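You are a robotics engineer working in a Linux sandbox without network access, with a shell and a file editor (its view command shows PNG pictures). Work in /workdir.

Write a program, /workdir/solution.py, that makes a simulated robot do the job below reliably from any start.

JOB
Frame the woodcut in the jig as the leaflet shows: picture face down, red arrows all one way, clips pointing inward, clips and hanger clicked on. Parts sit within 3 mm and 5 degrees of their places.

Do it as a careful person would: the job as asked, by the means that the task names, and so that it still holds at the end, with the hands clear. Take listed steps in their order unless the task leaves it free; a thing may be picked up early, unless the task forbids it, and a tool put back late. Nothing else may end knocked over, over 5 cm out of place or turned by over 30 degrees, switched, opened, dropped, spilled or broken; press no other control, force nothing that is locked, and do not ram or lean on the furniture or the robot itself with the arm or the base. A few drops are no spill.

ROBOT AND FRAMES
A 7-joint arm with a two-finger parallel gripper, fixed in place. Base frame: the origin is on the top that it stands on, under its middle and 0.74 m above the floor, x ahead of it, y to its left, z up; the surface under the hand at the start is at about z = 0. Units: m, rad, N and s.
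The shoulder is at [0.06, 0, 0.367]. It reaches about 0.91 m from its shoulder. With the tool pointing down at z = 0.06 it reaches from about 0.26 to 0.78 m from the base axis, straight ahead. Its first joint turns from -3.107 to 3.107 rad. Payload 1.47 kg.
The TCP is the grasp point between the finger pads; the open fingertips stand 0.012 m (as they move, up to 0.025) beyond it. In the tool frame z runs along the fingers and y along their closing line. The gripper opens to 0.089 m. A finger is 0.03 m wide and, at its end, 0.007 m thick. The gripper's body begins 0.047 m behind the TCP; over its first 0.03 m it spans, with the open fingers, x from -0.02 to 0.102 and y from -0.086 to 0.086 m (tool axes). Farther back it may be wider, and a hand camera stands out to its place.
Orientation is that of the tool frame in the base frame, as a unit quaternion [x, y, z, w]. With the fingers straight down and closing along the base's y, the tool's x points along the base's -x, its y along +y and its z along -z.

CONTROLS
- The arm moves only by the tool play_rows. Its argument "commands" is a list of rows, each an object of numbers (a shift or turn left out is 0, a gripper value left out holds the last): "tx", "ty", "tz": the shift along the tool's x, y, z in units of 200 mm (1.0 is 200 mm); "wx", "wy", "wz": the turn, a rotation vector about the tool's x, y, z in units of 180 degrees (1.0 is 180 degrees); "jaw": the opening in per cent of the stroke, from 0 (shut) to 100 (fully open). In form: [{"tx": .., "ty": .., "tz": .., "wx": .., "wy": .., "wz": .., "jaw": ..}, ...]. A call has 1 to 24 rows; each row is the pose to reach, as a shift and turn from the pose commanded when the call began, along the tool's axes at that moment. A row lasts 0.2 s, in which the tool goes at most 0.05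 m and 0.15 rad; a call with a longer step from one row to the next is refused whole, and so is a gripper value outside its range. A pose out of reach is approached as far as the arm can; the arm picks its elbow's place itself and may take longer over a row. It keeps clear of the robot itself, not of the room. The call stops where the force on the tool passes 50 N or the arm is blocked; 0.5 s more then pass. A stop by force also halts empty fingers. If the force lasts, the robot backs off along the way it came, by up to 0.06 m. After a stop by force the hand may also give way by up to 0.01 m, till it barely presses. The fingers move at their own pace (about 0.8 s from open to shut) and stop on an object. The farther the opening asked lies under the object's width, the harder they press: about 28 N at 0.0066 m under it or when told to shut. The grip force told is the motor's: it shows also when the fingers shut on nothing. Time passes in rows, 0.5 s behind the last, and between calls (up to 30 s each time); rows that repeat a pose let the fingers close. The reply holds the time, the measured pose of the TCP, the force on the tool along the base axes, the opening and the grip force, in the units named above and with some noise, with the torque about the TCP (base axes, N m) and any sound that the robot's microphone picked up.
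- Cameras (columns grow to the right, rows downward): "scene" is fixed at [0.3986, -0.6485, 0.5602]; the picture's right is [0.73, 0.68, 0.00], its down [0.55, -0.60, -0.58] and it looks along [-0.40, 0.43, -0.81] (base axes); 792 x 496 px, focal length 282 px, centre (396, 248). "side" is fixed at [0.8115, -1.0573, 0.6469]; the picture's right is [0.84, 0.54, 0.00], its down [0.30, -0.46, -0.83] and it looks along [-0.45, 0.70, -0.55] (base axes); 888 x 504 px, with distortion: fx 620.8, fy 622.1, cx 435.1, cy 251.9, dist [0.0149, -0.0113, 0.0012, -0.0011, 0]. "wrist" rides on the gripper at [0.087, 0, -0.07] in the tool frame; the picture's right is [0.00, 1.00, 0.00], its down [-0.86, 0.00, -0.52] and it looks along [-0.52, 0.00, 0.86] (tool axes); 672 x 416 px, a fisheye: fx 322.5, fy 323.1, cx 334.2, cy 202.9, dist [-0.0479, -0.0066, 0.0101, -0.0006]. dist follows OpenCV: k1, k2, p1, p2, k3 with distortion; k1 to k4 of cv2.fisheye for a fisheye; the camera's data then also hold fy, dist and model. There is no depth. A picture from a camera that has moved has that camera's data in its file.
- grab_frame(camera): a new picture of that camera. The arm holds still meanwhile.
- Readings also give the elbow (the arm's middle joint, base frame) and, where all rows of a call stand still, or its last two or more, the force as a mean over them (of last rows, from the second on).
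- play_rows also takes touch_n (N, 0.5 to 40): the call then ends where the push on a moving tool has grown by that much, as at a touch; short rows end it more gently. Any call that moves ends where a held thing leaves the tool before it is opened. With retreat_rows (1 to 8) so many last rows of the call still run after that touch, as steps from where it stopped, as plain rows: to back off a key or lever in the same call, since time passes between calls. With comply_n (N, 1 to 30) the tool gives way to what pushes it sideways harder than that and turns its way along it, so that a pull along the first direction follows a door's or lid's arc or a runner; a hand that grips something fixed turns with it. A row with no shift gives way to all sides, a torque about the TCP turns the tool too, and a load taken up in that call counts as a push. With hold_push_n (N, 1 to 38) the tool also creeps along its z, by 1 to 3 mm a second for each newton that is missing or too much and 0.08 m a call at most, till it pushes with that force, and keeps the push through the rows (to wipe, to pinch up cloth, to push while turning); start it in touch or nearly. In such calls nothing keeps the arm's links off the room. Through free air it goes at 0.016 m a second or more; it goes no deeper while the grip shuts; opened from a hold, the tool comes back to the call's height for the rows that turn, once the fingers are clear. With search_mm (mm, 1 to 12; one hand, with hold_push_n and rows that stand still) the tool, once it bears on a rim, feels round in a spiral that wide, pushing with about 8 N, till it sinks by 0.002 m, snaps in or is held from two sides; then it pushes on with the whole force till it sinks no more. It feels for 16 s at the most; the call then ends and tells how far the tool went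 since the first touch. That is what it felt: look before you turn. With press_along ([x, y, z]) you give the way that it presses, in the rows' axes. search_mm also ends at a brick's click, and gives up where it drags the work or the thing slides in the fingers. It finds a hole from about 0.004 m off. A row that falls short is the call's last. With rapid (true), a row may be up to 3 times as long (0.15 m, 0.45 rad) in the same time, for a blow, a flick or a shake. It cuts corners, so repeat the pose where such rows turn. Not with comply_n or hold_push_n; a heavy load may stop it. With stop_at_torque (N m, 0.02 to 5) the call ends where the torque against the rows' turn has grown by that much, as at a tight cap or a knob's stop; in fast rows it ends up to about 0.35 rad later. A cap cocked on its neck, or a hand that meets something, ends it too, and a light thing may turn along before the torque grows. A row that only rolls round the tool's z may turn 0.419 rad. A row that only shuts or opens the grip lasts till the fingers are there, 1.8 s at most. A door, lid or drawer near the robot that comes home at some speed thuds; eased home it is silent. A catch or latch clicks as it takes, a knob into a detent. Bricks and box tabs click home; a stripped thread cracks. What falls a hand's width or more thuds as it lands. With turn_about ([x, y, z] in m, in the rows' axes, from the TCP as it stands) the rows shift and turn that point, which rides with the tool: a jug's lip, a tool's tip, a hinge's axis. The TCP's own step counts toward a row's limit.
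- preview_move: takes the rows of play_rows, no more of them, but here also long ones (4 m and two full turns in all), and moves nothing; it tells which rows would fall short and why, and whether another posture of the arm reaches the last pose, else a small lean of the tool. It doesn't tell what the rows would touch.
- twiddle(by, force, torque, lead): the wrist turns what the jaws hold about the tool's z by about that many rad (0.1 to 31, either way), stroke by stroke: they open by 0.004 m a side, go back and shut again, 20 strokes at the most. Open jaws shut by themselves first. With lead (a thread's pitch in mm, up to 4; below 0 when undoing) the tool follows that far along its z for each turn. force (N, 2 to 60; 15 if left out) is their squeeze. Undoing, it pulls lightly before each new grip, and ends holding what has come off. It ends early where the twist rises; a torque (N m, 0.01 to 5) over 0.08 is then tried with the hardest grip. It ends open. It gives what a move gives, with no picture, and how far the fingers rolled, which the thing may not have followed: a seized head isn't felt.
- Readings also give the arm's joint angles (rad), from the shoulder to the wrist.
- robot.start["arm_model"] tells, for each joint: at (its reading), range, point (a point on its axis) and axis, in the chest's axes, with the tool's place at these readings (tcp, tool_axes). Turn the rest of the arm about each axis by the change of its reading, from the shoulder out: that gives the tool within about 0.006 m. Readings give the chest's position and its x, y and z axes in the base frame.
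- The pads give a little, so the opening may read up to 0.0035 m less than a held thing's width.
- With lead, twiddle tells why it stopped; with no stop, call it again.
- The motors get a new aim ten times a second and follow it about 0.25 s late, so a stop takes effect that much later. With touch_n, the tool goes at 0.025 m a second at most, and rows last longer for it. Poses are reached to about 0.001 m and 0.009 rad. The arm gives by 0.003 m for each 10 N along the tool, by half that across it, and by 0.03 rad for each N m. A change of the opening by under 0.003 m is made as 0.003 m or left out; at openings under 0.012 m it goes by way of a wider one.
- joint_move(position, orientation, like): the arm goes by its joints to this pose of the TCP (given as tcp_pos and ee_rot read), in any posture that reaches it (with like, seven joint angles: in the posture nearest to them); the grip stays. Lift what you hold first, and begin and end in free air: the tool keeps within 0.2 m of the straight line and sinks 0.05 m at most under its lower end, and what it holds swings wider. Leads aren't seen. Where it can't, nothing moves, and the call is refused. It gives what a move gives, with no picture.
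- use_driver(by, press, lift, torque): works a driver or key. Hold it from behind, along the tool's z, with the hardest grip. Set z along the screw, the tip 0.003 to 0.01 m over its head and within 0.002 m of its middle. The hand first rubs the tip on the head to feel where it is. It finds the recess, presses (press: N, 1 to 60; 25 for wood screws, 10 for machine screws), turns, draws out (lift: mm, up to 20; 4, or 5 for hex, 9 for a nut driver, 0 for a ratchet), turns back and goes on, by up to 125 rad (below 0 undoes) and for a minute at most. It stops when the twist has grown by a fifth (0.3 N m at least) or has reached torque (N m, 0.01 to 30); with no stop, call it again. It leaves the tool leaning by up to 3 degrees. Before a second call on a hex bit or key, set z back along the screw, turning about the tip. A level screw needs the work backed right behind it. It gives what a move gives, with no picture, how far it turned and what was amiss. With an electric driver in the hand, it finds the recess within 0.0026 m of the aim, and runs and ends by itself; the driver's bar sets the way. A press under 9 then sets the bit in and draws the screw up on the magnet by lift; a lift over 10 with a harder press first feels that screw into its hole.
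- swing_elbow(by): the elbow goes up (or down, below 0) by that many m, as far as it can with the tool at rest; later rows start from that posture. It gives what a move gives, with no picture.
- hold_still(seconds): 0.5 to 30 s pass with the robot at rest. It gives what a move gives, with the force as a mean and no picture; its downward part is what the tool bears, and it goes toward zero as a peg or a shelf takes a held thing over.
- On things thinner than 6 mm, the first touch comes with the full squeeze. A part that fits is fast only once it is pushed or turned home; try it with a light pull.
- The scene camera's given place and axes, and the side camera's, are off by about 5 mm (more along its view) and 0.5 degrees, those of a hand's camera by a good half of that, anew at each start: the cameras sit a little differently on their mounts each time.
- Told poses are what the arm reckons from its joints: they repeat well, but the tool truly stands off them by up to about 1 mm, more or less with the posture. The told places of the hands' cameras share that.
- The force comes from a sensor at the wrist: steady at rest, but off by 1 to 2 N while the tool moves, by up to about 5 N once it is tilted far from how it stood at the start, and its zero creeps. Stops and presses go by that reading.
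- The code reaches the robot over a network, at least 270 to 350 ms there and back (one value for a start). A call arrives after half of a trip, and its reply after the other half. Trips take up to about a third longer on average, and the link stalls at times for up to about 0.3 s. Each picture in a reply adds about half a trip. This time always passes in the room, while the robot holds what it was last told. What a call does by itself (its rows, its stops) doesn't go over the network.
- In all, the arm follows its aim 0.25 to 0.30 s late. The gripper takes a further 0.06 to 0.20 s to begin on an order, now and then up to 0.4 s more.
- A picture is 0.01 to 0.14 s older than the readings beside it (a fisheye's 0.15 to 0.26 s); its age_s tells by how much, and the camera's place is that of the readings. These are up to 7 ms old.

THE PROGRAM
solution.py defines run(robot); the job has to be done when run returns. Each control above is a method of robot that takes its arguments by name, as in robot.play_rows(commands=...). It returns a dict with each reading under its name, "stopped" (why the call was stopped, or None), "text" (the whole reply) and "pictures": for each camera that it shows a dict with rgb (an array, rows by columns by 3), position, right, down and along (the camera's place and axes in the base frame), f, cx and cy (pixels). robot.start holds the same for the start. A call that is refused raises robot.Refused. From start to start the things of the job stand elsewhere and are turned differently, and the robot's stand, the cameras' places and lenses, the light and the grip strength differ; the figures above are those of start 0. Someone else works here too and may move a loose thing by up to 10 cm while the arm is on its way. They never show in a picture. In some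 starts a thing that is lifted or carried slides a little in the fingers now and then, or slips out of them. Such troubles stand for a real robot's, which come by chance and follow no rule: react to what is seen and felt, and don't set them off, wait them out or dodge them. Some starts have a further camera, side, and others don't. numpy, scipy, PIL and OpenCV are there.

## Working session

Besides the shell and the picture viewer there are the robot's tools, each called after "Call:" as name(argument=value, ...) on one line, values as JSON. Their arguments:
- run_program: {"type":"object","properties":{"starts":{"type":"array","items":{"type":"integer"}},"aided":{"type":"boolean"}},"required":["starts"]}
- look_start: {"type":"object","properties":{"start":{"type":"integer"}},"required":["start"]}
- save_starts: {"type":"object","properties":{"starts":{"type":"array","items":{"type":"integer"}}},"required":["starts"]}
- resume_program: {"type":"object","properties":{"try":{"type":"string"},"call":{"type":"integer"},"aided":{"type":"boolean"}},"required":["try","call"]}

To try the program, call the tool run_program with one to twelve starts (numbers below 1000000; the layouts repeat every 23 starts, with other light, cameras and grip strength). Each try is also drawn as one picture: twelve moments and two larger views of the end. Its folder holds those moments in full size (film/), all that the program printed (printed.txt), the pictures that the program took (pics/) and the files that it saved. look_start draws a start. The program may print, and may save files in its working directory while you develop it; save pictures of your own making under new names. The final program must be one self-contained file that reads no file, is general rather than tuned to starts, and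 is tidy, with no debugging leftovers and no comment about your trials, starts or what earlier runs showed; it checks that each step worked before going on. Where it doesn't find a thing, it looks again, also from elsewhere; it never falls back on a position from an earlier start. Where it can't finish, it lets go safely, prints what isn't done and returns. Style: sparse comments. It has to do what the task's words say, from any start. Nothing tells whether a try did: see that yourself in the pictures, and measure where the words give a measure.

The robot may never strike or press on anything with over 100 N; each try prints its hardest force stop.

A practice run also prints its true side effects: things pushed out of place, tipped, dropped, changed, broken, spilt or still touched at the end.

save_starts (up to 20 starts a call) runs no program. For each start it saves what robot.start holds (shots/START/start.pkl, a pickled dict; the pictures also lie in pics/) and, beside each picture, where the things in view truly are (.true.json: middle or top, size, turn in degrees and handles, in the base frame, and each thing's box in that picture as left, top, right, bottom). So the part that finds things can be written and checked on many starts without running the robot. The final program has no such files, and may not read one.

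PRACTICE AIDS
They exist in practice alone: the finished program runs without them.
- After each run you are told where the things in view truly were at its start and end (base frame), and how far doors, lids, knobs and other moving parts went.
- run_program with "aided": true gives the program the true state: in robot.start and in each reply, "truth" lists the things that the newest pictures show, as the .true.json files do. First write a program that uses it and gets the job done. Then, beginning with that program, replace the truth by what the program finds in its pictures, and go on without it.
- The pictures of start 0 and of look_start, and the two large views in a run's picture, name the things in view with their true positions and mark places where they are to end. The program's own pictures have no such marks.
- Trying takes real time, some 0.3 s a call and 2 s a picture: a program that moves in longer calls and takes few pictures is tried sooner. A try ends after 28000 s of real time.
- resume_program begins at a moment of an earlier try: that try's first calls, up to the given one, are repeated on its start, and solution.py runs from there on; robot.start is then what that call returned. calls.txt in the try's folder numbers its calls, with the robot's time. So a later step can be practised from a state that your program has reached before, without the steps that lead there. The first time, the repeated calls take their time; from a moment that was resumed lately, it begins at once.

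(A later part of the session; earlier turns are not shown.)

Call:
run_program(starts=[3,16], aided=true)

```text
start 3: the program ran to its end; ended at 2382 s after 1137 calls; force stops 0; side effects: none; picture: runs/023_start3/film.png
truly, at the start (base frame, m): long frame rail middle [0.516, -0.481, 0.015], turned 35.0 degrees; long frame rail middle [0.513, -0.643, 0.015], turned 16.0 degrees; short frame rail middle [0.388, -0.271, 0.015], turned 177.0 degrees; short frame rail middle [0.351, -0.122, 0.015], turned 126.0 degrees; dovetail key middle [0.229, -0.337, 0.009], turned 35.0 degrees; dovetail key middle [0.209, -0.562, 0.009], turned -50.0 degrees; dovetail key middle [0.491, -0.23, 0.009], turned 168.0 degrees; dovetail key middle [0.491, -0.27, 0.009], turned 65.0 degrees; acrylic pane middle [0.346, -0.74, 0.014], turned 105.0 degrees; window mount middle [0.259, -0.763, 0.013], turned 105.0 degrees; woodcut card middle [0.172, -0.786, 0.013], turned 105.0 degrees; backing board middle [0.196, -0.206, 0.017], turned 80.0 degrees; frame clip middle [0.527, -0.053, 0.006], turned 69.0 degrees; frame clip middle [0.593, -0.177, 0.006], turned 54.0 degrees; frame clip middle [0.442, -0.379, 0.006], turned -19.0 degrees; frame clip middle [0.321, -0.328, 0.006], turned -12.0 degrees
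truly, at the end (base frame, m): long frame rail middle [0.338, -0.481, 0.024], turned 90.0 degrees; long frame rail middle [0.262, -0.481, 0.024], turned -90.0 degrees; short frame rail middle [0.3, -0.397, 0.024], turned -180.0 degrees; short frame rail middle [0.3, -0.563, 0.024], turned 0.0 degrees; dovetail key middle [0.261, -0.397, 0.028], turned -135.0 degrees; dovetail key middle [0.262, -0.564, 0.028], turned 135.0 degrees; dovetail key middle [0.338, -0.397, 0.028], turned -45.0 degrees; dovetail key middle [0.339, -0.564, 0.028], turned -135.0 degrees; acrylic pane middle [0.3, -0.48, 0.02], turned 90.0 degrees; window mount middle [0.39, -0.445, 0.011], turned -87.0 degrees; woodcut card middle [0.174, -0.787, 0.013], turned 105.0 degrees; backing board middle [0.196, -0.206, 0.017], turned 80.0 degrees; frame clip middle [0.527, -0.053, 0.006], turned 69.0 degrees; frame clip middle [0.593, -0.177, 0.006], turned 54.0 degrees; frame clip middle [0.442, -0.379, 0.006], turned -19.0 degrees; frame clip middle [0.321, -0.328, 0.006], turned -12.0 degrees
se Trouble(f'the {STEPS[step][0]} could not be fitted')
core.Trouble: the mount could not be fitted

end (9, 24) 1137 2381.4 1165

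start 16: the program ran to its end; ended at 3298 s after 1575 calls; force stops 0; side effects: none; picture: runs/023_start16/film.png
truly, at the start (base frame, m): long frame rail middle [0.42, -0.445, 0.015], turned -141.0 degrees; long frame rail middle [0.525, -0.568, 0.015], turned 12.0 degrees; short frame rail middle [0.264, -0.266, 0.015], turned 31.0 degrees; short frame rail middle [0.438, -0.016, 0.015], turned -26.0 degrees; dovetail key middle [0.144, -0.118, 0.009], turned 110.0 degrees; dovetail key middle [0.474, -0.23, 0.009], turned -167.0 degrees; dovetail key middle [0.323, -0.077, 0.009], turned -42.0 degrees; dovetail key middle [0.345, -0.254, 0.009], turned 33.0 degrees; acrylic pane middle [0.317, -0.677, 0.014], turned 86.0 degrees; window mount middle [0.228, -0.67, 0.013], turned 86.0 degrees; woodcut card middle [0.138, -0.663, 0.013], turned 86.0 degrees; backing board middle [0.205, -0.122, 0.017], turned 88.0 degrees; frame clip middle [0.103, -0.54, 0.006], turned 84.0 degrees; frame clip middle [0.341, -0.137, 0.006], turned -127.0 degrees; frame clip middle [0.442, -0.343, 0.006], turned 75.0 degrees; frame clip middle [0.393, -0.162, 0.006], turned 140.0 degrees
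truly, at the end (base frame, m): long frame rail middle [0.288, -0.43, 0.024], turned 90.0 degrees; long frame rail middle [0.212, -0.43, 0.024], turned -90.0 degrees; short frame rail middle [0.25, -0.513, 0.024], turned 0.0 degrees; short frame rail middle [0.25, -0.347, 0.024], turned 180.0 degrees; dovetail key middle [0.289, -0.513, 0.028], turned 46.0 degrees; dovetail key middle [0.211, -0.514, 0.028], turned -47.0 degrees; dovetail key middle [0.288, -0.346, 0.028], turned -45.0 degrees; dovetail key middle [0.211, -0.346, 0.028], turned -135.0 degrees; acrylic pane middle [0.25, -0.43, 0.02], turned 91.0 degrees; window mount middle [0.25, -0.429, 0.023], turned 90.0 degrees; woodcut card middle [0.25, -0.429, 0.025], turned -90.0 degrees; backing board middle [0.25, -0.43, 0.031], turned 90.0 degrees; frame clip middle [0.284, -0.43, 0.037], turned 90.0 degrees; frame clip middle [0.25, -0.509, 0.037], turned -2.0 degrees; frame clip middle [0.216, -0.429, 0.037], turned -88.0 degrees; frame clip middle [0.25, -0.351, 0.037], turned -180.0 degrees
end (16, 12) 1575 3297.5 1699
```

```bash
cd /workdir; python3 dev/sm.py 023 600
```

```text
== 023_start16
64 S0 long rail: drop0.75 |78 e0.45@1,-34,0t0
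106 S1 long rail: drop0.45 |120 e0.5@-66,-228,-9t0
152 S2 short rail: drop1.0 |167 e0.17@86,1,0t0
178 S3 short rail: drop0.51 |192 e0.45@26,-140,-9t0 inplaceshortrailFalse0.23[0.2,-0.2,1.0]true[0.6,0.5,0.8,0.3]tilt0/0 |220 e0.25@-86,0,0t0
231 S4 key: drop0.87 |247 e0.01 e0.39 e*0.48@203,5,-4t90 aside |289 e0.38 e*0.31@190,-31,-9t0
341 S5 key: drop0.56 |355 e0.38 e*0.31@92,-107,-9t0
401 S6 key: drop0.76 |412 e0.44 e*0.36@-146,-17,-9t0
457 S7 key: drop1.0 |474 e0.44 e*0.38@217,-77,-9t0
522 S8 pane: drop1.0 |537 e0.25@2,0,16t4 DRAG |555 e0.55@0,0,10t0
578 S9 mount: drop0.48 |592 e0.37@-129,10,19t11 T(there is no room for mount) |611 e0.33@-130,10,19t11 T(there is no room for mount) |632 e0.31@-130,9,18t11 T(there is no room for mount) |653 e0.28@-130,10,19t11 T(there is no room for mount) |674 e0.32@-129,10,18t11 T(there is no room for mount) |695 e0.3@-130,10,19t11 T(there is no room for mount) |716 e0.22@-130,10,19t11 T(there is no room for mount) |737 e0.49@-131,10,19t11 T(there is no room for mount) |758 e0.25@-131,10,19t11 T(there is no room for mount) |779 e0.36@-131,10,19t11 T(there is no room for mount) |800 e0.43@-132,10,18t11 T(th
998 S11 backing: drop0.9 |1013 e0.24@1,-85,3t20 aside |1034
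1061 S12 clip: drop0.79 |1078 e0.63 e*0.71@-17,-117,-9t0
1116 S13 clip: drop0.6 |1131 e0.46 e*0.47@6,-7,20t0 h6.2
1168 S14 clip: drop1.0 |1182 e0.4 e*0.36@86,0,25t20 aside |1212
1233 S15 clip: drop0.77 |1251 e0.74 e*0.63@-169,-46,-9t0 h6.0
1288 S16 hanger: drop0.84 |1304 e0.24 e*0.21@11,28,30t173 T(hanger is not seen as it was) |1328 e0.24 e*0.23@11,28,30t173 T(hanger is not seen as it was) |1352 e0.23 e*0.24@11,28,30t173 T(hanger is not seen as it was) |1376 e0.25 e*0.2@12,28,30t173 T(hanger is not seen as it was) |1400 e0.23 e*0.23@11,28,30t173 T(hanger is not seen as it was) |1424 e0.22 e*0.23@12,28,30t173 T(hanger is not seen as it was) |1448 e0.22 e*0.22@11,28,30t173 T(hanger is not seen as it was) |1472 e0.24 e*0.24@11,28,30t172 T(hanger is not seen as it was) |1496 e0.21 e*0.23@12,28,30t173 T(hanger is not seen as it was)
== 023_start3
69 S0 long rail: drop1.0 |84 e0.31@0,-40,0t0
95 S1 long rail: drop0.77 |109 e0.4@46,-210,-9t0
140 S2 short rail: drop0.71 |154 e0.28@151,21,-2t13 aside |176
197 S3 short rail: drop1.0 |213 e0.18@-85,-1,14t18 aside |236 inplaceshortrailFalse0.2[0.6,-0.3,0.3]true[0.0,-0.2,0.9,-0.1]tilt0/0 |257 e0.21@-87,0,0t0
268 S4 key: drop0.74 |284 e0.19 e*0.15@89,46,22t0
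328 S5 key: drop1.0 |343 e0.19 e*0.29@83,-38,10t0
374 S6 key: drop0.91 |389 e0.0 e0.35 e*0.22@-196,34,0t90 aside |433 e0.32 e*0.22@-114,132,-1t88 aside |468 e0.24 e*0.21@-105,140,-9t0
523 S7 key: drop0.73 |534 e0.36 e*0.32@-157,20,-6t83![0.5,1.1,0.3,5.0]tilt90/83 aside |571 e0.22 e*0.18@-112,140,-9t0
620 S8 pane: drop0.71 |634 e0.24@-58,1,25t15 aside |657
687 S9 mount: drop0.6 |701 e0.37@-126,20,16t18 aside |723 SLIP |738 e0.39@34,-89,1t17 DRAG h-5.6 T(mount could not be gripped where it lay) |757 e0.39@34,-89,1t18 DRAG h-5.2 T(mount could not be gripped where it lay) |776 e0.34@34,-89,1t18 DRAG h-5.6 T(mount could not be gripped where it lay) |795 e0.37@34,-89,1t18 DRAG h-4.7 T(mount could not be gripped where it lay) |814 e0.4@34,-89,1t18 DRAG h-5.2 T(mount could not be gripped where it lay) |833 e0.38@34,-89,1t18 DRAG h-5.0 T(mount could not be gripped where it lay) |852 e0.39@34,-89,1t18 DRAG h-5.5 T(mount could not be gripped where it lay)
core.Trouble: the mount could not be fitted
```

```bash
cd /workdir; wc -l src/*.py dev/*.py; cat solution.py; ls runs | tail -8
```

```text
   128 src/a_geometry.py
   135 src/b_shapes.py
   216 src/c_vision.py
   132 src/d_arm.py
   139 src/e_finding.py
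   225 src/f_room.py
   299 src/g_looking.py
   319 src/h_gripping.py
   265 src/i_job.py
    18 dev/c1.py
    10 dev/c2.py
    22 dev/core.py
    34 dev/d1.py
    24 dev/d2.py
    17 dev/d3.py
    13 dev/d4.py
   115 dev/dbg.py
    21 dev/e1.py
    16 dev/e2.py
    16 dev/e3.py
     8 dev/e4.py
    14 dev/e5.py
     4 dev/ed.py
    71 dev/exp_common.py
    30 dev/f1.py
    16 dev/f2.py
    14 dev/f3.py
    52 dev/geo.py
    43 dev/m1.py
    22 dev/m2.py
    14 dev/m3.py
    17 dev/m4.py
    25 dev/m5.py
    14 dev/m6.py
    21 dev/m7.py
    44 dev/m8.py
     7 dev/pics.py
    11 dev/sheet.py
     6 dev/sides.py
    38 dev/sm.py
    13 dev/t1.py
    35 dev/t2.py
   187 dev/vis.py
   216 dev/xp.py
  3086 total
import sys; sys.path.insert(0,'/workdir/dev')
import dbg, numpy as np
def run(robot):
    rng=np.random.default_rng(int(abs(robot.start['tcp_pos'][0])*1e4))
    def drop(s):
        if s.k[1]==1 and not s.held.face_up: return rng.choice([rng.uniform(.3,.7),rng.uniform(.7,.95),rng.uniform(.7,.95),1])
    dbg.go(robot,drop=drop)
019_start3
020_start0
020_start4
021_start2
022_start16
022_start3
023_start16
023_start3
```

```bash
cd /workdir; cat src/a_geometry.py src/b_shapes.py
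```

```text
"""Frames the woodcut in the jig, following the leaflet's steps."""
from contextlib import suppress
from functools import cached_property

import cv2
import numpy as np
from numpy.linalg import inv, norm
from scipy import ndimage, sparse
from scipy.sparse.csgraph import dijkstra
from scipy.spatial.transform import Rotation

MM = 0.001
DEG = np.pi / 180


class Trouble(Exception):
    """A step can't be completed."""


class Slipped(Trouble):
    """The held part has left the hand."""


# Geometry

def pose(x=0.0, y=0.0, z=0.0, yaw=0.0):
    c, s = np.cos(yaw), np.sin(yaw)
    return np.array([[c, -s, 0, x], [s, c, 0, y], [0, 0, 1, z], [0, 0, 0, 1.0]])


def shift(x=0.0, y=0.0, z=0.0, yaw=0.0):
    """A pose given in millimetres and degrees."""
    return pose(x * MM, y * MM, z * MM, yaw * DEG)


def screw(v):
    T = np.eye(4)
    T[:3, :3] = cv2.Rodrigues(np.array(v[3:], float))[0]
    T[:3, 3] = v[:3]
    return T


def unscrew(T):
    return np.r_[T[:3, 3], Rotation.from_matrix(T[:3, :3]).as_rotvec()]


def roll(degrees):
    return screw([0, 0, 0, degrees * DEG, 0, 0])


def pitch(degrees):
    return screw([0, 0, 0, 0, degrees * DEG, 0])


def hand(tilt=0.0):
    """Fingers down and closing along y, the camera on the -x side; a tilt leans the tips toward +x."""
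    return pitch(180 - tilt)


def lifted(T, mm):
    return shift(z=mm) @ T


def moved(T, v):
    """T shifted along the base axes and turned about them, round its own origin."""
    U = screw([0, 0, 0, *v[3:]]) @ T
    U[:3, 3] = T[:3, 3] + v[:3]
    return U


def all_moved(poses, steps):
    """The same for many poses and steps at once."""
    poses = np.array(np.broadcast_to(poses, (len(steps), 4, 4)))
    poses[:, :3, :3] = Rotation.from_rotvec(steps[:, 3:]).as_matrix() @ poses[:, :3, :3]
    poses[:, :3, 3] += steps[:, :3]
    return poses


def turned(T, degrees):
    return moved(T, [0, 0, 0, 0, 0, degrees * DEG])


def apply(T, points):
    return np.asarray(points, float) @ T[:3, :3].T + T[:3, 3]


def heading(T):
    return np.arctan2(-T[0, 1], T[1, 1])


def wrap(angle, period=2 * np.pi):
    return (angle + period / 2) % period - period / 2


def apart(A, B):
    return norm(A[:2, 3] - B[:2, 3])


def between(A, B, step, turn=0.13):
    """Poses on the straight way from A to B."""
    d = unscrew(inv(A) @ B)
    n = int(max(norm(d[:3]) / step, norm(d[3:]) / turn)) + 1
    return [A @ screw(d * (k + 1) / n) for k in range(n)]


def box(x0, x1, y0, y1):
    return np.array([(x0, y0), (x1, y0), (x1, y1), (x0, y1)], float)


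def disc(x, y, r, n=18):
    a = np.arange(n) * 2 * np.pi / n
    return np.c_[x + r * np.cos(a), y + r * np.sin(a)]


def sphere(n):
    z, a = np.linspace(-1, 1, n), 2.39996 * np.arange(n)
    return np.c_[np.sqrt(1 - z * z) * np.cos(a), np.sqrt(1 - z * z) * np.sin(a), z]


def grid(*axes):
    return np.stack(np.meshgrid(*axes, indexing='ij'), -1).reshape(-1, len(axes))


def in_polygon(polygon, p):
    a, b = polygon, np.roll(polygon, -1, 0)
    x, y = p[..., 0, None], p[..., 1, None]
    left = x < a[:, 0] + (y - a[:, 1]) * (b[:, 0] - a[:, 0]) / (b[:, 1] - a[:, 1] + 1e-15)
    return (((a[:, 1] > y) != (b[:, 1] > y)) & left).sum(-1) % 2 == 1


# The parts

class Shape:
    """A body of upright prisms (outline, bottom, top[, foot outline]; in mm) and printed marks."""

    def __init__(self, prisms, marks=(), step=2.0, seams=False):
        self.prisms = [(p[0] * MM, p[1] * MM, p[2] * MM) for p in prisms]
        self.corners = np.vstack([np.c_[o, np.full(len(o), z)] for o, *zs in self.prisms for z in zs])
        self.radius = norm(self.corners[:, :2], axis=1).max()
        self.middle = (self.corners.min(0) + self.corners.max(0)) / 2
        self.small = self.radius < 25 * MM
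        lines, sides, plain = [], [], np.zeros(4)
        for outline, z0, z1, *foot in prisms:
            foot = foot[0] if foot else outline
            for k, a in enumerate(outline):
                n = (k + 1) % len(outline)
                u, v = outline[n] - a, a - outline[k - 1]
                u, v = u / norm(u), v / norm(v)
                lines += [((*a, z1), (*outline[n], z1)), ((*foot[k], z0), (*foot[n], z0)),
                          ((*foot[k], z0), (*a, z1))]
                sides += [plain, plain, np.r_[u, v] * (u @ v > 0.85)]
        for outline, z in marks:
            lines += [((*a, z), (*b, z)) for a, b in zip(outline, np.roll(outline, -1, 0))]
            sides += [np.full(4, np.nan)] * len(outline)
        lines = np.array(lines) * MM
        d = lines[:, 1] - lines[:, 0]
        counts = np.maximum(1, norm(d, axis=1) // (step * MM)).astype(int)
        i = np.repeat(np.arange(len(lines)), counts)
        points = lines[i, 0] + d[i] * np.concatenate([(np.arange(k) + 0.5) / k for k in counts])[:, None]
        tangents, sides = (d / norm(d, axis=1)[:, None])[i], np.array(sides)[i]
        u = np.where(np.abs(tangents[:, 2:]) > 0.5, [1.0, 0, 0], [0, 0, 1.0])
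        ring = disc(0, 0, 0.1 * MM, 32)[1::2] @ np.stack([u, np.cross(tangents, u)], 1)
        filled = self.contains(points[:, None] + ring).sum(1)
        keep = (filled < 16) & ((filled != 8) | np.any(sides != 0, 1) | seams)
        self.points, self.tangents, self.sides = points[keep], tangents[keep], np.nan_to_num(sides[keep])

    def contains(self, p):
        return np.any([(p[..., 2] > z0) & (p[..., 2] < z1) & in_polygon(o, p) for o, z0, z1 in self.prisms], 0)

    def hides(self, points, eye):
        d = eye - points
        points = points + d * (0.3 * MM / norm(d, axis=1))[:, None]
        hidden = np.zeros(len(points), bool)
        for outline, z0, z1 in self.prisms:
            near, far = np.sort(np.clip(([[z0], [z1]] - points[:, 2]) / (d[:, 2] + 1e-12), 0, 1), 0)
            k = np.flatnonzero((far > near) & ~hidden)
            p, e = points[k, :2] + d[k, :2] * near[k, None], d[k, None, :2] * (far - near)[k, None, None]
            g, w = np.roll(outline, -1, 0) - outline, outline - p[:, None]
            det = e[..., 0] * g[:, 1] - e[..., 1] * g[:, 0] + 1e-18
            s = (w[..., 0] * g[:, 1] - w[..., 1] * g[:, 0]) / det
            t = (w[..., 0] * e[..., 1] - w[..., 1] * e[..., 0]) / det
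            hidden[k] = ((s > 0) & (s < 1) & (t >= 0) & (t <= 1)).any(1) | in_polygon(outline, p)
        return hidden

    def seen_from(self, eye):
        d, s = eye - self.points, self.sides
        on_limb = (s[:, 0] * d[:, 1] - s[:, 1] * d[:, 0]) * (s[:, 2] * d[:, 1] - s[:, 3] * d[:, 0]) <= 0
        return on_limb & ~self.hides(self.points, eye)

    @cached_property
    def aspects(self):
        """For each bearing, a sample of the edge points seen from there (about the middle) and their tangents."""
        seen = [np.flatnonzero(self.seen_from(self.middle + 0.17 * d)) for d in BEARINGS]
        some = np.array([k[np.linspace(0, len(k) - 1, 60).astype(int)] for k in seen])
        return np.float32(np.concatenate([self.points[some] - self.middle, self.tangents[some]], 1).swapaxes(1, 2))


def jig_shape():
    prisms = [(box(-124.5, 124.5, -79.5, 79.5), -9, 0)]
    marks = [(np.array([(-8, 61), (8, 61), (0, 77)]), 0)]
    for side in grid([1, -1], [1, -1]):
        prisms += [(box(99.3, 109.5, 24.5, 64.5) * side, 0, 9, box(97.5, 109.5, 24.5, 64.5) * side),
                   (box(69.5, 97.5, 54.3, 64.5) * side, 0, 9, box(69.5, 97.5, 52.5, 64.5) * side)]
        marks.append((disc(117, 72, 3.9, 12) * side, 0.2))
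    return Shape(prisms, marks, 3, seams=True)


def rail_shape(half):
    """The origin lies under the pin and y points into the frame."""
    def mirrored(points):
        return np.vstack([points, np.array(points)[::-1] * [-1, 1]])

    pocket = np.array([half - POCKET, POCKET - 11])
    along, into = np.array([-1, 1]) / 2 ** 0.5, np.array([-1, -1]) / 2 ** 0.5
    top = [(half, -11), pocket - 3.1 * along, pocket - 5.05 * along + 8.5 * into,
           pocket + 5.05 * along + 8.5 * into, pocket + 3.1 * along, (half - 22, 11)]
    return Shape([(mirrored([(half, -11), (half - 28, 17)]), 0, 9.5),
                  (mirrored([(half, -11), (half - 22, 11)]), 0, 5),
                  (mirrored(top), 5, 22), (disc(0, 0, 1.9, 12), 22, 29)], step=1.5)


def hanger_shape():
    teeth = [(x, -5.4 if k % 2 else -3.2) for k, x in enumerate(np.linspace(11.2, -11.2, 9))]
    return Shape([(box(-22, 22, -5, 5), 0, 5.5), (np.array([(-11.2, 5), (11.2, 5)] + teeth), 5.5, 9.5)],
                 [(disc(x, 0, 2.2, 12), z) for x in (-16, 16) for z in (0, 5.5)], 0.9)


BEARINGS = sphere(400)
POCKET = 13.45
SHEET = box(-74, 74, -29, 29)
JIG = jig_shape()
SHAPES = {
    'long rail': rail_shape(97),
    'short rail': rail_shape(52),
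    'key': Shape([(np.array([(8.4, -4.9), (8.4, 4.9), (0, 2.85), (-8.4, 4.9), (-8.4, -4.9), (0, -2.85)]), 0, 17)],
                 step=0.8),
    'pane': Shape([(SHEET, 0, 3)]),
    'mount': Shape([(SHEET, 0, 2.5)], [(box(-60, 60, -17, 17), 2.5)]),
    'card': Shape([(SHEET, 0, 2.5)]),
    'backing': Shape([(SHEET, 0, 3)] + [(disc(x, 8.2, 1.9, 12), 3, 10) for x in (-16, 16)],
                     [(np.array([(-56.5, 6), (-44.5, 6), (-50.5, 18)]), 3)], 1.5),
    'clip': Shape([(disc(0, 0, 6.5, 24), 0, 11), (np.array([(0, -5.3), (19, -2.9), (19, 2.9), (0, 5.3)]), 0, 2.3)],
                  [(disc(0, 0, 2.4, 12), z) for z in (0, 11)], 1),
    'hanger': hanger_shape(),
}
PINS = {'clip': Shape([(disc(0, 0, 1.9, 12), 0, 7)], step=0.6),
        'hanger': Shape([(disc(x, 0, 1.9, 12), 0, 7) for x in (-16, 16)], step=0.6)}
FINGER = Shape([(box(-15, 15, 0.4, 6.8), -17, -0.3)], step=0.7)
SHEETS = ('pane', 'mount', 'card', 'backing')
TWO_FACED = ('key', 'pane', 'mount', 'card')
RACK = 12
TIPPED = {'key': [roll(90), pitch(90)],
          'clip': [roll(180)] + [pitch(-90) @ shift(yaw=a) for a in (-100, -60, -20, 20, 60, 100)],
          'hanger': [roll(90), roll(-90), roll(180)],
          'long rail': [roll(90), roll(-115)], 'short rail': [roll(90), roll(-115)]}

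# The leaflet's steps, with each part's place in the jig. The jig's arrow points along y.
STEPS = [('long rail', shift(0, -41)), ('long rail', shift(0, 41, 0, 180)),
         ('short rail', shift(86, 0, 0, 90)), ('short rail', shift(-86, 0, 0, -90)),
         *(('key', shift(i * (97 - POCKET), j * (52 - POCKET), 9.5, -45 * i * j)) for i in (1, -1) for j in (1, -1)),
         ('pane', shift(z=9.5)), ('mount', shift(z=12.3)), ('card', shift(z=14.7)), ('backing', shift(z=17.3)),
         ('clip', shift(0, -41, 22, 90)), ('clip', shift(0, 41, 22, -90)),
         ('clip', shift(86, 0, 22, 180)), ('clip', shift(-86, 0, 22)), ('hanger', shift(0, 8.2, 20.5))]
```

```bash
cd /workdir; cat src/c_vision.py src/d_arm.py
```

```text
# Pictures

def fingertip(opening):
    """How far the fingertips stand beyond the TCP, in mm, for an opening in mm."""
    return np.sqrt(51.3 ** 2 - (opening / 2 - 10) ** 2) - 25.7


class View:
    """A picture with its camera's lens and pose."""

    def __init__(self, picture, T=None):
        self.rgb = np.asarray(picture['rgb'], np.float32)
        self.f = np.array([picture['f'], picture.get('fy', picture['f'])])
        self.centre = np.array([picture['cx'], picture['cy']])
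        self.lens = picture['dist'] if picture.get('model') == 'fisheye' else None
        self.valid = np.zeros(self.rgb.shape[:2], np.uint8)
        self.valid[2:-2, 2:-2] = 1
        self.T = told_pose(picture) if T is None else T

    def bend(self, angle):
        return np.tan(angle) if self.lens is None else angle * np.polyval([*self.lens[::-1], 1], angle ** 2)

    def image_of(self, c):
        r = np.hypot(c[..., 0], c[..., 1]) + 1e-12
        angle = np.minimum(np.arctan2(r, c[..., 2]), 1.5)
        return c[..., :2] * (self.bend(angle) / r)[..., None] * self.f + self.centre

    def project(self, points):
        return self.image_of(apply(inv(self.T), points))

    def on_plane(self, uv, z):
        p = (np.asarray(uv, float) - self.centre) / self.f
        r = norm(p, axis=-1, keepdims=True) + 1e-12
        angles = np.linspace(0, 1.4, 1400)
        angle = np.interp(r, self.bend(angles), angles)
        ray = np.concatenate([p / r * np.sin(angle), np.cos(angle)], -1) @ self.T[:3, :3].T
        return self.T[:3, 3] + ray * (z - self.T[2, 3]) / np.minimum(ray[..., 2:], -0.05)

    def sample(self, uv, image=None):
        image = self.rgb if image is None else image
        uv = np.asarray(uv, np.float32)
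        mode = cv2.INTER_CUBIC if image.dtype == np.float32 else cv2.INTER_NEAREST
        out = cv2.remap(image, uv.reshape(-1, uv.shape[-2], 2), None, mode)
        return out.reshape(uv.shape[:-1] + image.shape[2:])

    @cached_property
    def edges(self):
        """How strong an edge each pixel shows across twelve directions, from 0 to 1."""
        smooth = cv2.GaussianBlur(22 * np.sqrt(self.rgb + 10), (0, 0), 0.9)
        gy, gx = np.gradient(smooth, axis=(0, 1))
        xx, xy, yy = (gx * gx).mean(2), (gx * gy).mean(2), (gy * gy).mean(2)
        c, s = disc(0, 0, 1, 24)[:12].T.astype(np.float32)[..., None, None]
        across = np.sqrt(np.maximum(c * c * xx + 2 * c * s * xy + s * s * yy, 0))
        across = np.maximum(across - 1.5 * np.roll(across, 6, 0) - 0.5, 0)
        return across / (across + 4) * self.valid

    def outline(self, points):
        return cv2.convexHull(np.round(self.project(points)).astype(np.int32))

    def mask_hand(self, tcp, opening):
        """Rules out the fingers, the gripper's body and the corners outside the lens."""
        y, z = opening / 2, fingertip(opening)
        blocks = [grid([-15, 15], [y, y + 7], [z - 45, z]), grid([-15, 15], [y, y + 12], [z - 45, z - 18]),
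                  grid([-19, 19], [y, y + 21], [z - 60, z - 40]),
                  np.r_[grid([-19, 19], [y + 2, y + 42], [z - 62]), grid([-19, 19], [15, 50], [-47])]]
        hidden = (ndimage.maximum_filter(self.rgb.max(2), 5) < 5).astype(np.uint8)
        for block in blocks:
            for side in (1, -1):
                cv2.fillConvexPoly(hidden, self.outline(apply(tcp, block * [1, side, 1] * MM)), 1)
        hidden[int(self.project(apply(tcp, [0.021, 0, -0.046]))[1]) - 24:] = 1
        self.valid[cv2.dilate(hidden, np.ones((5, 5), np.uint8)) > 0] = 0


def told_pose(picture):
    T = np.eye(4)
    T[:3, :3] = Rotation.from_matrix(np.array([picture[k] for k in ('right', 'down', 'along')], float).T).as_matrix()
    T[:3, 3] = picture['position']
    return T


def model_edges(view, shape, T, others=()):
    """The shape's visible edge points, with their places and normals in the picture.

    T leads from the shape to the camera; others are shapes that may hide it, posed likewise."""
    seen = shape.seen_from(inv(T)[:3, 3])
    points = apply(T, shape.points)
    for other, U in others:
        seen &= ~other.hides(apply(inv(U), points), inv(U)[:3, 3])
    uv = view.image_of(points[seen])
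    along = view.image_of(points[seen] + 0.2 * MM * shape.tangents[seen] @ T[:3, :3].T) - uv
    return shape.points[seen], uv, along[:, ::-1] * [1, -1] / (norm(along, axis=1, keepdims=True) + 1e-12)


def find_edges(view, uv, normals, reach):
    """Offset and strength of the picture's edge along each normal, and whether it could be seen."""
    s = np.arange(-reach - 1, reach + 1.01, 0.5)
    line, along = uv[:, None] + s[:, None] * normals[:, None], normals[:, None, ::-1] * [1, -1]
    profile = sum(view.sample(line + k * along) for k in (-0.8, 0, 0.8)) / 3
    profile = 22 * np.sqrt(np.maximum(profile, 0) + 10)
    slope = norm(profile[:, 2:] - profile[:, :-2], axis=2) / np.sqrt(3)
    inner, s = slope[:, 1:-1], s[2:-2]
    peaks = (inner >= slope[:, :-2]) & (inner >= slope[:, 2:])
    k = np.argmax(peaks * np.minimum(inner, 25) ** 0.7 * np.exp(-0.5 * (s / (0.6 * reach)) ** 2), 1)
    rows = np.arange(len(uv))
    a, b, c = slope[rows, k], slope[rows, k + 1], slope[rows, k + 2]
    clear = view.sample(line, view.valid).min(1) > 0
    offset = s[k] + np.clip(0.25 * (a - c) / np.minimum(a - 2 * b + c, -1e-6), -0.5, 0.5)
    return offset, b * peaks[rows, k] * clear, clear


def fit_edges(items, spread, reaches):
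    """Finds the parameters that lay the shapes' edges on those of the pictures.

    Each item is (view, shape, parameters -> pose in the camera, hiding shapes). Also returns
    the share of the edge points that found a match, for the direction where it is least."""
    spread = np.asarray(spread, float)
    x, free = np.zeros(len(spread)), np.flatnonzero(spread)
    nudges = np.diag(spread)[free] * 1e-3
    for reach in reaches:
        terms = []
        for view, shape, place, others in items:
            points, uv, normals = model_edges(view, shape, place(x), others)
            if len(uv):
                slopes = [((view.image_of(apply(place(x + d), points)) - uv) * normals).sum(1) for d in nudges]
                terms.append((1e3 * np.array(slopes).T, normals, *find_edges(view, uv, normals, reach)))
        if not terms:
            return x, 0.0
        J, normals, offsets, strength, clear = (np.concatenate(column) for column in zip(*terms))
        trust, step = np.clip((strength - 3) / 12, 0, 1), np.zeros(len(free))
        for scale in (0.5, 0.5, 0.3, 0.2, 0.2, 0.2, 0.2):
            w = 4 * trust / (1 + ((offsets - J @ step) / (reach * scale)) ** 2) ** 2
            H = J.T @ (J * w[:, None]) + np.eye(len(free))
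            step = np.linalg.solve(H, J.T @ (w * offsets) - x[free] / spread[free])
        x[free] += step * spread[free]
    matched = (np.abs(offsets - J @ step) < 0.7) * np.minimum(2 * trust, 1)
    facing = (normals @ disc(0, 0, 1, 24)[:12].T) ** 4
    return x, (matched @ facing / np.maximum(clear @ facing + 1, 0.25 * facing.sum(0))).min()


FLAT = (3 * MM, 3 * MM, 0, 0, 0, 5 * DEG)
FREE = (3 * MM, 3 * MM, 3 * MM, 8 * DEG, 8 * DEG, 8 * DEG)


def fit_pose(views, shape, T, spread=FLAT, reaches=(3, 2, 2, 1.5), others=()):
    """Refines the pose of a shape in the base frame; returns it with the share of matched edges."""
    def item(view):
        camera = inv(view.T)
        return view, shape, lambda x: camera @ moved(T, x), [(s, camera @ U) for s, U in others]

    x, match = fit_edges([item(view) for view in views], spread, reaches)
    return moved(T, x), match


def sweep(views, shape, poses, shifts, others=()):
    """Tries each pose with each shift; returns the best of each with its score, best first."""
    found = []
    for T in poses:
        scores = np.zeros(len(shifts))
        for view in views:
            camera, (height, width) = inv(view.T), view.valid.shape
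            points, uv, normals = model_edges(view, shape, camera @ T, [(s, camera @ U) for s, U in others])
            if len(uv) > 10:
                some = slice(None, None, 1 + len(uv) // 150)
                points, uv, normals = apply(T, points[some]), uv[some], normals[some]
                slopes = np.array([view.project(points + step) - uv for step in np.eye(3) * MM]) / MM
                u, v = np.round(uv + np.tensordot(shifts, slopes, 1)).astype(int).T
                way = np.round(np.arctan2(normals[:, 1:], normals[:, :1]) / (15 * DEG)).astype(int) % 12
                scores += view.edges[way, v.clip(0, height - 1), u.clip(0, width - 1)].mean(0)
        found.append((scores.max() / len(views), pose(*shifts[scores.argmax()]) @ T))
    return sorted(found, key=lambda item: -item[0])


def locate(view, shape, T, reach=10, turn=8, others=()):
    """Searches within so many mm and degrees of a pose; returns the best fit and its match."""
    pixel = norm(view.T[:3, 3] - T[:3, 3]) / view.f[0]
    steps = np.linspace(-reach, reach, 2 * int(reach * MM / pixel / 1.3) + 3) * MM
    angles = np.linspace(-turn, turn, 2 * int(turn * DEG * shape.radius / pixel / 2.5) + 3)
    rough = sweep([view], shape, [turned(T, a) for a in angles], grid(steps, steps, [0]), others)
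    return max((fit_pose([view], shape, U, others=others) for _, U in rough[:2]), key=lambda fit: fit[1])


def agreement(views, shape, poses, blur):
    """How well each of many poses of a shape's middle lays its edges within blur pixels of the pictures'."""
    scores = np.zeros(len(poses))
    for view in views:
        edges = [cv2.dilate(e, np.ones((2 * blur + 1,) * 2)) for e in view.edges] if blur else view.edges
        edges = np.array([cv2.blur(e, (blur | 1,) * 2) - 0.5 * cv2.blur(e, (41, 41)) for e in edges])
        for first in range(0, len(poses), 1000):
            C = np.float32(inv(view.T) @ np.asarray(poses[first:first + 1000]))
            bearing = np.argmax(-(C[:, None, :3, 3] @ C[:, :3, :3])[:, 0] @ np.float32(BEARINGS.T), 1)
            points, (a, b, c) = np.split((C[:, :3, :3] @ shape.aspects[bearing]).swapaxes(0, 1), 2, 2)
            x, y, z = points + C[:, :3, 3].T[..., None]
            u, v = np.int32(view.image_of(np.stack([x, y, z], -1)) + 0.5).transpose(2, 0, 1)
            way = np.int32(np.arctan2(x * c - a * z, b * z - y * c) / (15 * DEG) + 12.5) % 12
            scores[first:first + 1000] += edges[way, v.clip(0, edges.shape[1] - 1), u.clip(0, edges.shape[2] - 1)].mean(1)
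    return scores / len(views)


def hunt(views, shape, poses, spread, random):
    """Lets the best of many guesses at a shape's middle climb to better poses; returns those that differ."""
    poses = poses[np.argsort(-agreement(views, shape, poses, 4))]
    for blur, count, size in ((4, 400, 2), (3, 400, 1.5), (2, 300, 1.2), (2, 200, 1), (1, 150, 0.7), (1, 100, 0.5), (0, 60, 0.3)):
        turn, count = size * MM / shape.radius, min(count, len(poses))
        steps = random.normal(size=(count, 30, 6)) * ([size * MM] * 3 + [turn] * 3)
        steps[..., 3:] += random.normal(size=(count, 30, 1)) * poses[:count, None, :3, 0] * size * 0.05
        steps[:, 0], steps[..., np.equal(spread, 0)] = 0, 0
        trials = all_moved(np.repeat(poses[:count], 30, 0), steps.reshape(-1, 6))
        scores = agreement(views, shape, trials, blur).reshape(count, 30)
        poses = trials[30 * np.arange(count) + scores.argmax(1)][np.argsort(-scores.max(1))]
    distinct = []
    for T in poses @ pose(*-shape.middle):
        if all(norm(apply(T - U, shape.corners), axis=1).max() > 4 * MM for U in distinct):
            distinct.append(T)
    return distinct


# The arm

STROKE = 88.7


class Chain:
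    """The arm's kinematics, for many postures at once."""

    def __init__(self, start):
        model, chest, origin = start['arm_model'], np.array(start['chest axes']).T, start['chest position']
        self.at = np.array(model['at'])
        self.low, self.high = (np.array(model['range']) + [0.1, -0.1]).T
        self.low[3] = 0.72  # the elbow stays a little bent
        self.points = np.array(model['point']) @ chest.T + origin
        axes = np.array(model['axis']) @ chest.T
        self.axes = axes / norm(axes, axis=1, keepdims=True)
        self.cross = np.array([np.cross(np.eye(3), a) for a in self.axes])
        self.tool = np.eye(4)
        self.tool[:3, :3] = Rotation.from_matrix(chest @ np.array(model['tool_axes']).T).as_matrix()
        self.tool[:3, 3] = chest @ model['tcp'] + origin

    def forward(self, q):
        """The tool's pose, and a point on each joint's axis with its direction."""
        d = (np.asarray(q) - self.at)[..., None, None]
        R = np.eye(3) + np.sin(d) * self.cross + (1 - np.cos(d)) * (self.cross @ self.cross)
        G = np.zeros(R.shape[:-2] + (4, 4))
        G[..., :3, :3], G[..., :3, 3], G[..., 3, 3] = R, self.points - (R @ self.points[..., None])[..., 0], 1
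        for k in range(1, 7):
            G[..., k, :, :] = G[..., k - 1, :, :] @ G[..., k, :, :]
        points = (G[..., :3, :3] @ self.points[..., None])[..., 0] + G[..., :3, 3]
        return G[..., 6, :, :] @ self.tool, points, (G[..., :3, :3] @ self.axes[..., None])[..., 0]

    def solve(self, T, q, rounds=30):
        """Joint angles near q for the poses T, and by how much they miss."""
        q = np.array(q, float)
        for _ in range(rounds):
            E, points, axes = self.forward(q)
            turn = Rotation.from_matrix(T[..., :3, :3] @ E[..., :3, :3].swapaxes(-1, -2)).as_rotvec()
            miss = np.concatenate([T[..., :3, 3] - E[..., :3, 3], 0.3 * turn], -1)
            if np.abs(miss).max() < 1e-5:
                break
            ease = np.where((q <= self.low) | (q >= self.high), 0.01, 1) * [1, 1, 0.15, 1, 1, 1, 1]
            J = np.concatenate([np.cross(axes, E[..., None, :3, 3] - points), 0.3 * axes], -1) * ease[..., None]
            step = ease * (J @ np.linalg.solve(J.swapaxes(-1, -2) @ J + 1e-5 * np.eye(6), miss[..., None]))[..., 0]
            q = np.clip(q + step / np.maximum(1, np.abs(step).max(-1, keepdims=True) / 0.4), self.low, self.high)
        return q, norm(miss, axis=-1)

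    def track(self, q, poses):
        """The postures in which the arm goes on from q through the poses, or None if it can't."""
        way = [q]
        for T in poses:
            q, miss = self.solve(T[None], way[-1][None])
            if miss[0] > 1e-3 or abs(q[0, 2]) > 0.7:
                return None
            way.append(q[0])
        return np.array(way)

    def postures(self, T):
        """Postures with the elbow up that reach a pose."""
        wrist = apply(T, [0, 0, -0.247]) - self.points[0]
        seeds = [[np.arctan2(wrist[1], wrist[0]), 0.5, 0, 2, 0, 0.65, spin] for spin in (-2, 0, 2)]
        q, miss = self.solve(np.tile(T, (3, 1, 1)), seeds)
        return q[miss < 3e-4]


class Arm:
    """Moves the hand and keeps track of the pose last commanded, which rows are counted from."""

    def __init__(self, robot):
        self.robot, self.state, self.heard = robot, robot.start, ''
        self.chain = Chain(robot.start)
        self.aim = self.tcp

    @property
    def tcp(self):
        T = pose(*self.state['tcp_pos'])
        T[:3, :3] = Rotation.from_quat(self.state['ee_rot']).as_matrix()
        return T

    @property
    def opening(self):
        return self.state['opening'] / MM

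    @property
    def joints(self):
        return np.array(self.state['joint angles'])

    @property
    def force(self):
        return np.array(self.state['contact_force'])

    def follow(self, poses, step=20, opening=None, **options):
        """Goes through the poses in steps of so many mm; returns why it stopped early, if it did."""
        path = [T for A, B in zip([self.aim, *poses], poses) for T in between(A, B, step * MM)]
        for first in range(0, len(path), 22):
            part = path[first:first + 22]
            steps = [unscrew(inv(self.aim) @ T) / [0.2, 0.2, 0.2, np.pi, np.pi, np.pi] for T in part]
            rows = [dict(zip(('tx', 'ty', 'tz', 'wx', 'wy', 'wz'), step.tolist())) for step in steps]
            if opening is not None:
                rows[0]['jaw'] = float(np.clip(100 * opening / STROKE, 0, 100))
            self.state = self.robot.play_rows(commands=rows, **options)
            self.heard += str(self.state.get('heard') or '')
            if 'hold_push_n' in options or 'comply_n' in options:
                self.aim = self.tcp @ pose(*(-self.force @ self.tcp[:3, :3] * [0.15, 0.15, 0.3] * MM))
            elif 'left the tool' in (self.state['stopped'] or ''):
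                self.aim = self.tcp
            elif self.state['stopped']:
                ends = [self.aim @ screw(-5 * unscrew(inv(self.aim) @ part[0])), self.aim] + part
                way = [T for A, B in zip(ends, ends[1:]) for T in between(A, B, 0.1 * MM, 0.002)]
                self.aim = min(way, key=lambda T: norm(unscrew(inv(T) @ self.tcp) * [1, 1, 1, 0.1, 0.1, 0.1]))
            else:
                self.aim = part[-1]
            if self.state['stopped']:
                return self.state['stopped']
        return None

    def move(self, T, step=20, opening=None, **options):
        return self.follow([T], step, opening, **options)

    def jaws(self, opening):
        self.move(self.aim, opening=opening)

    def rest(self):
        self.state = self.robot.hold_still(seconds=0.5)

    def swing(self, T, q):
        quaternion = Rotation.from_matrix(T[:3, :3]).as_quat()
        self.state = self.robot.joint_move(position=T[:3, 3].tolist(), orientation=quaternion.tolist(), like=q.tolist())
        self.aim = self.tcp if self.state['stopped'] else T
        return self.state['stopped']
```

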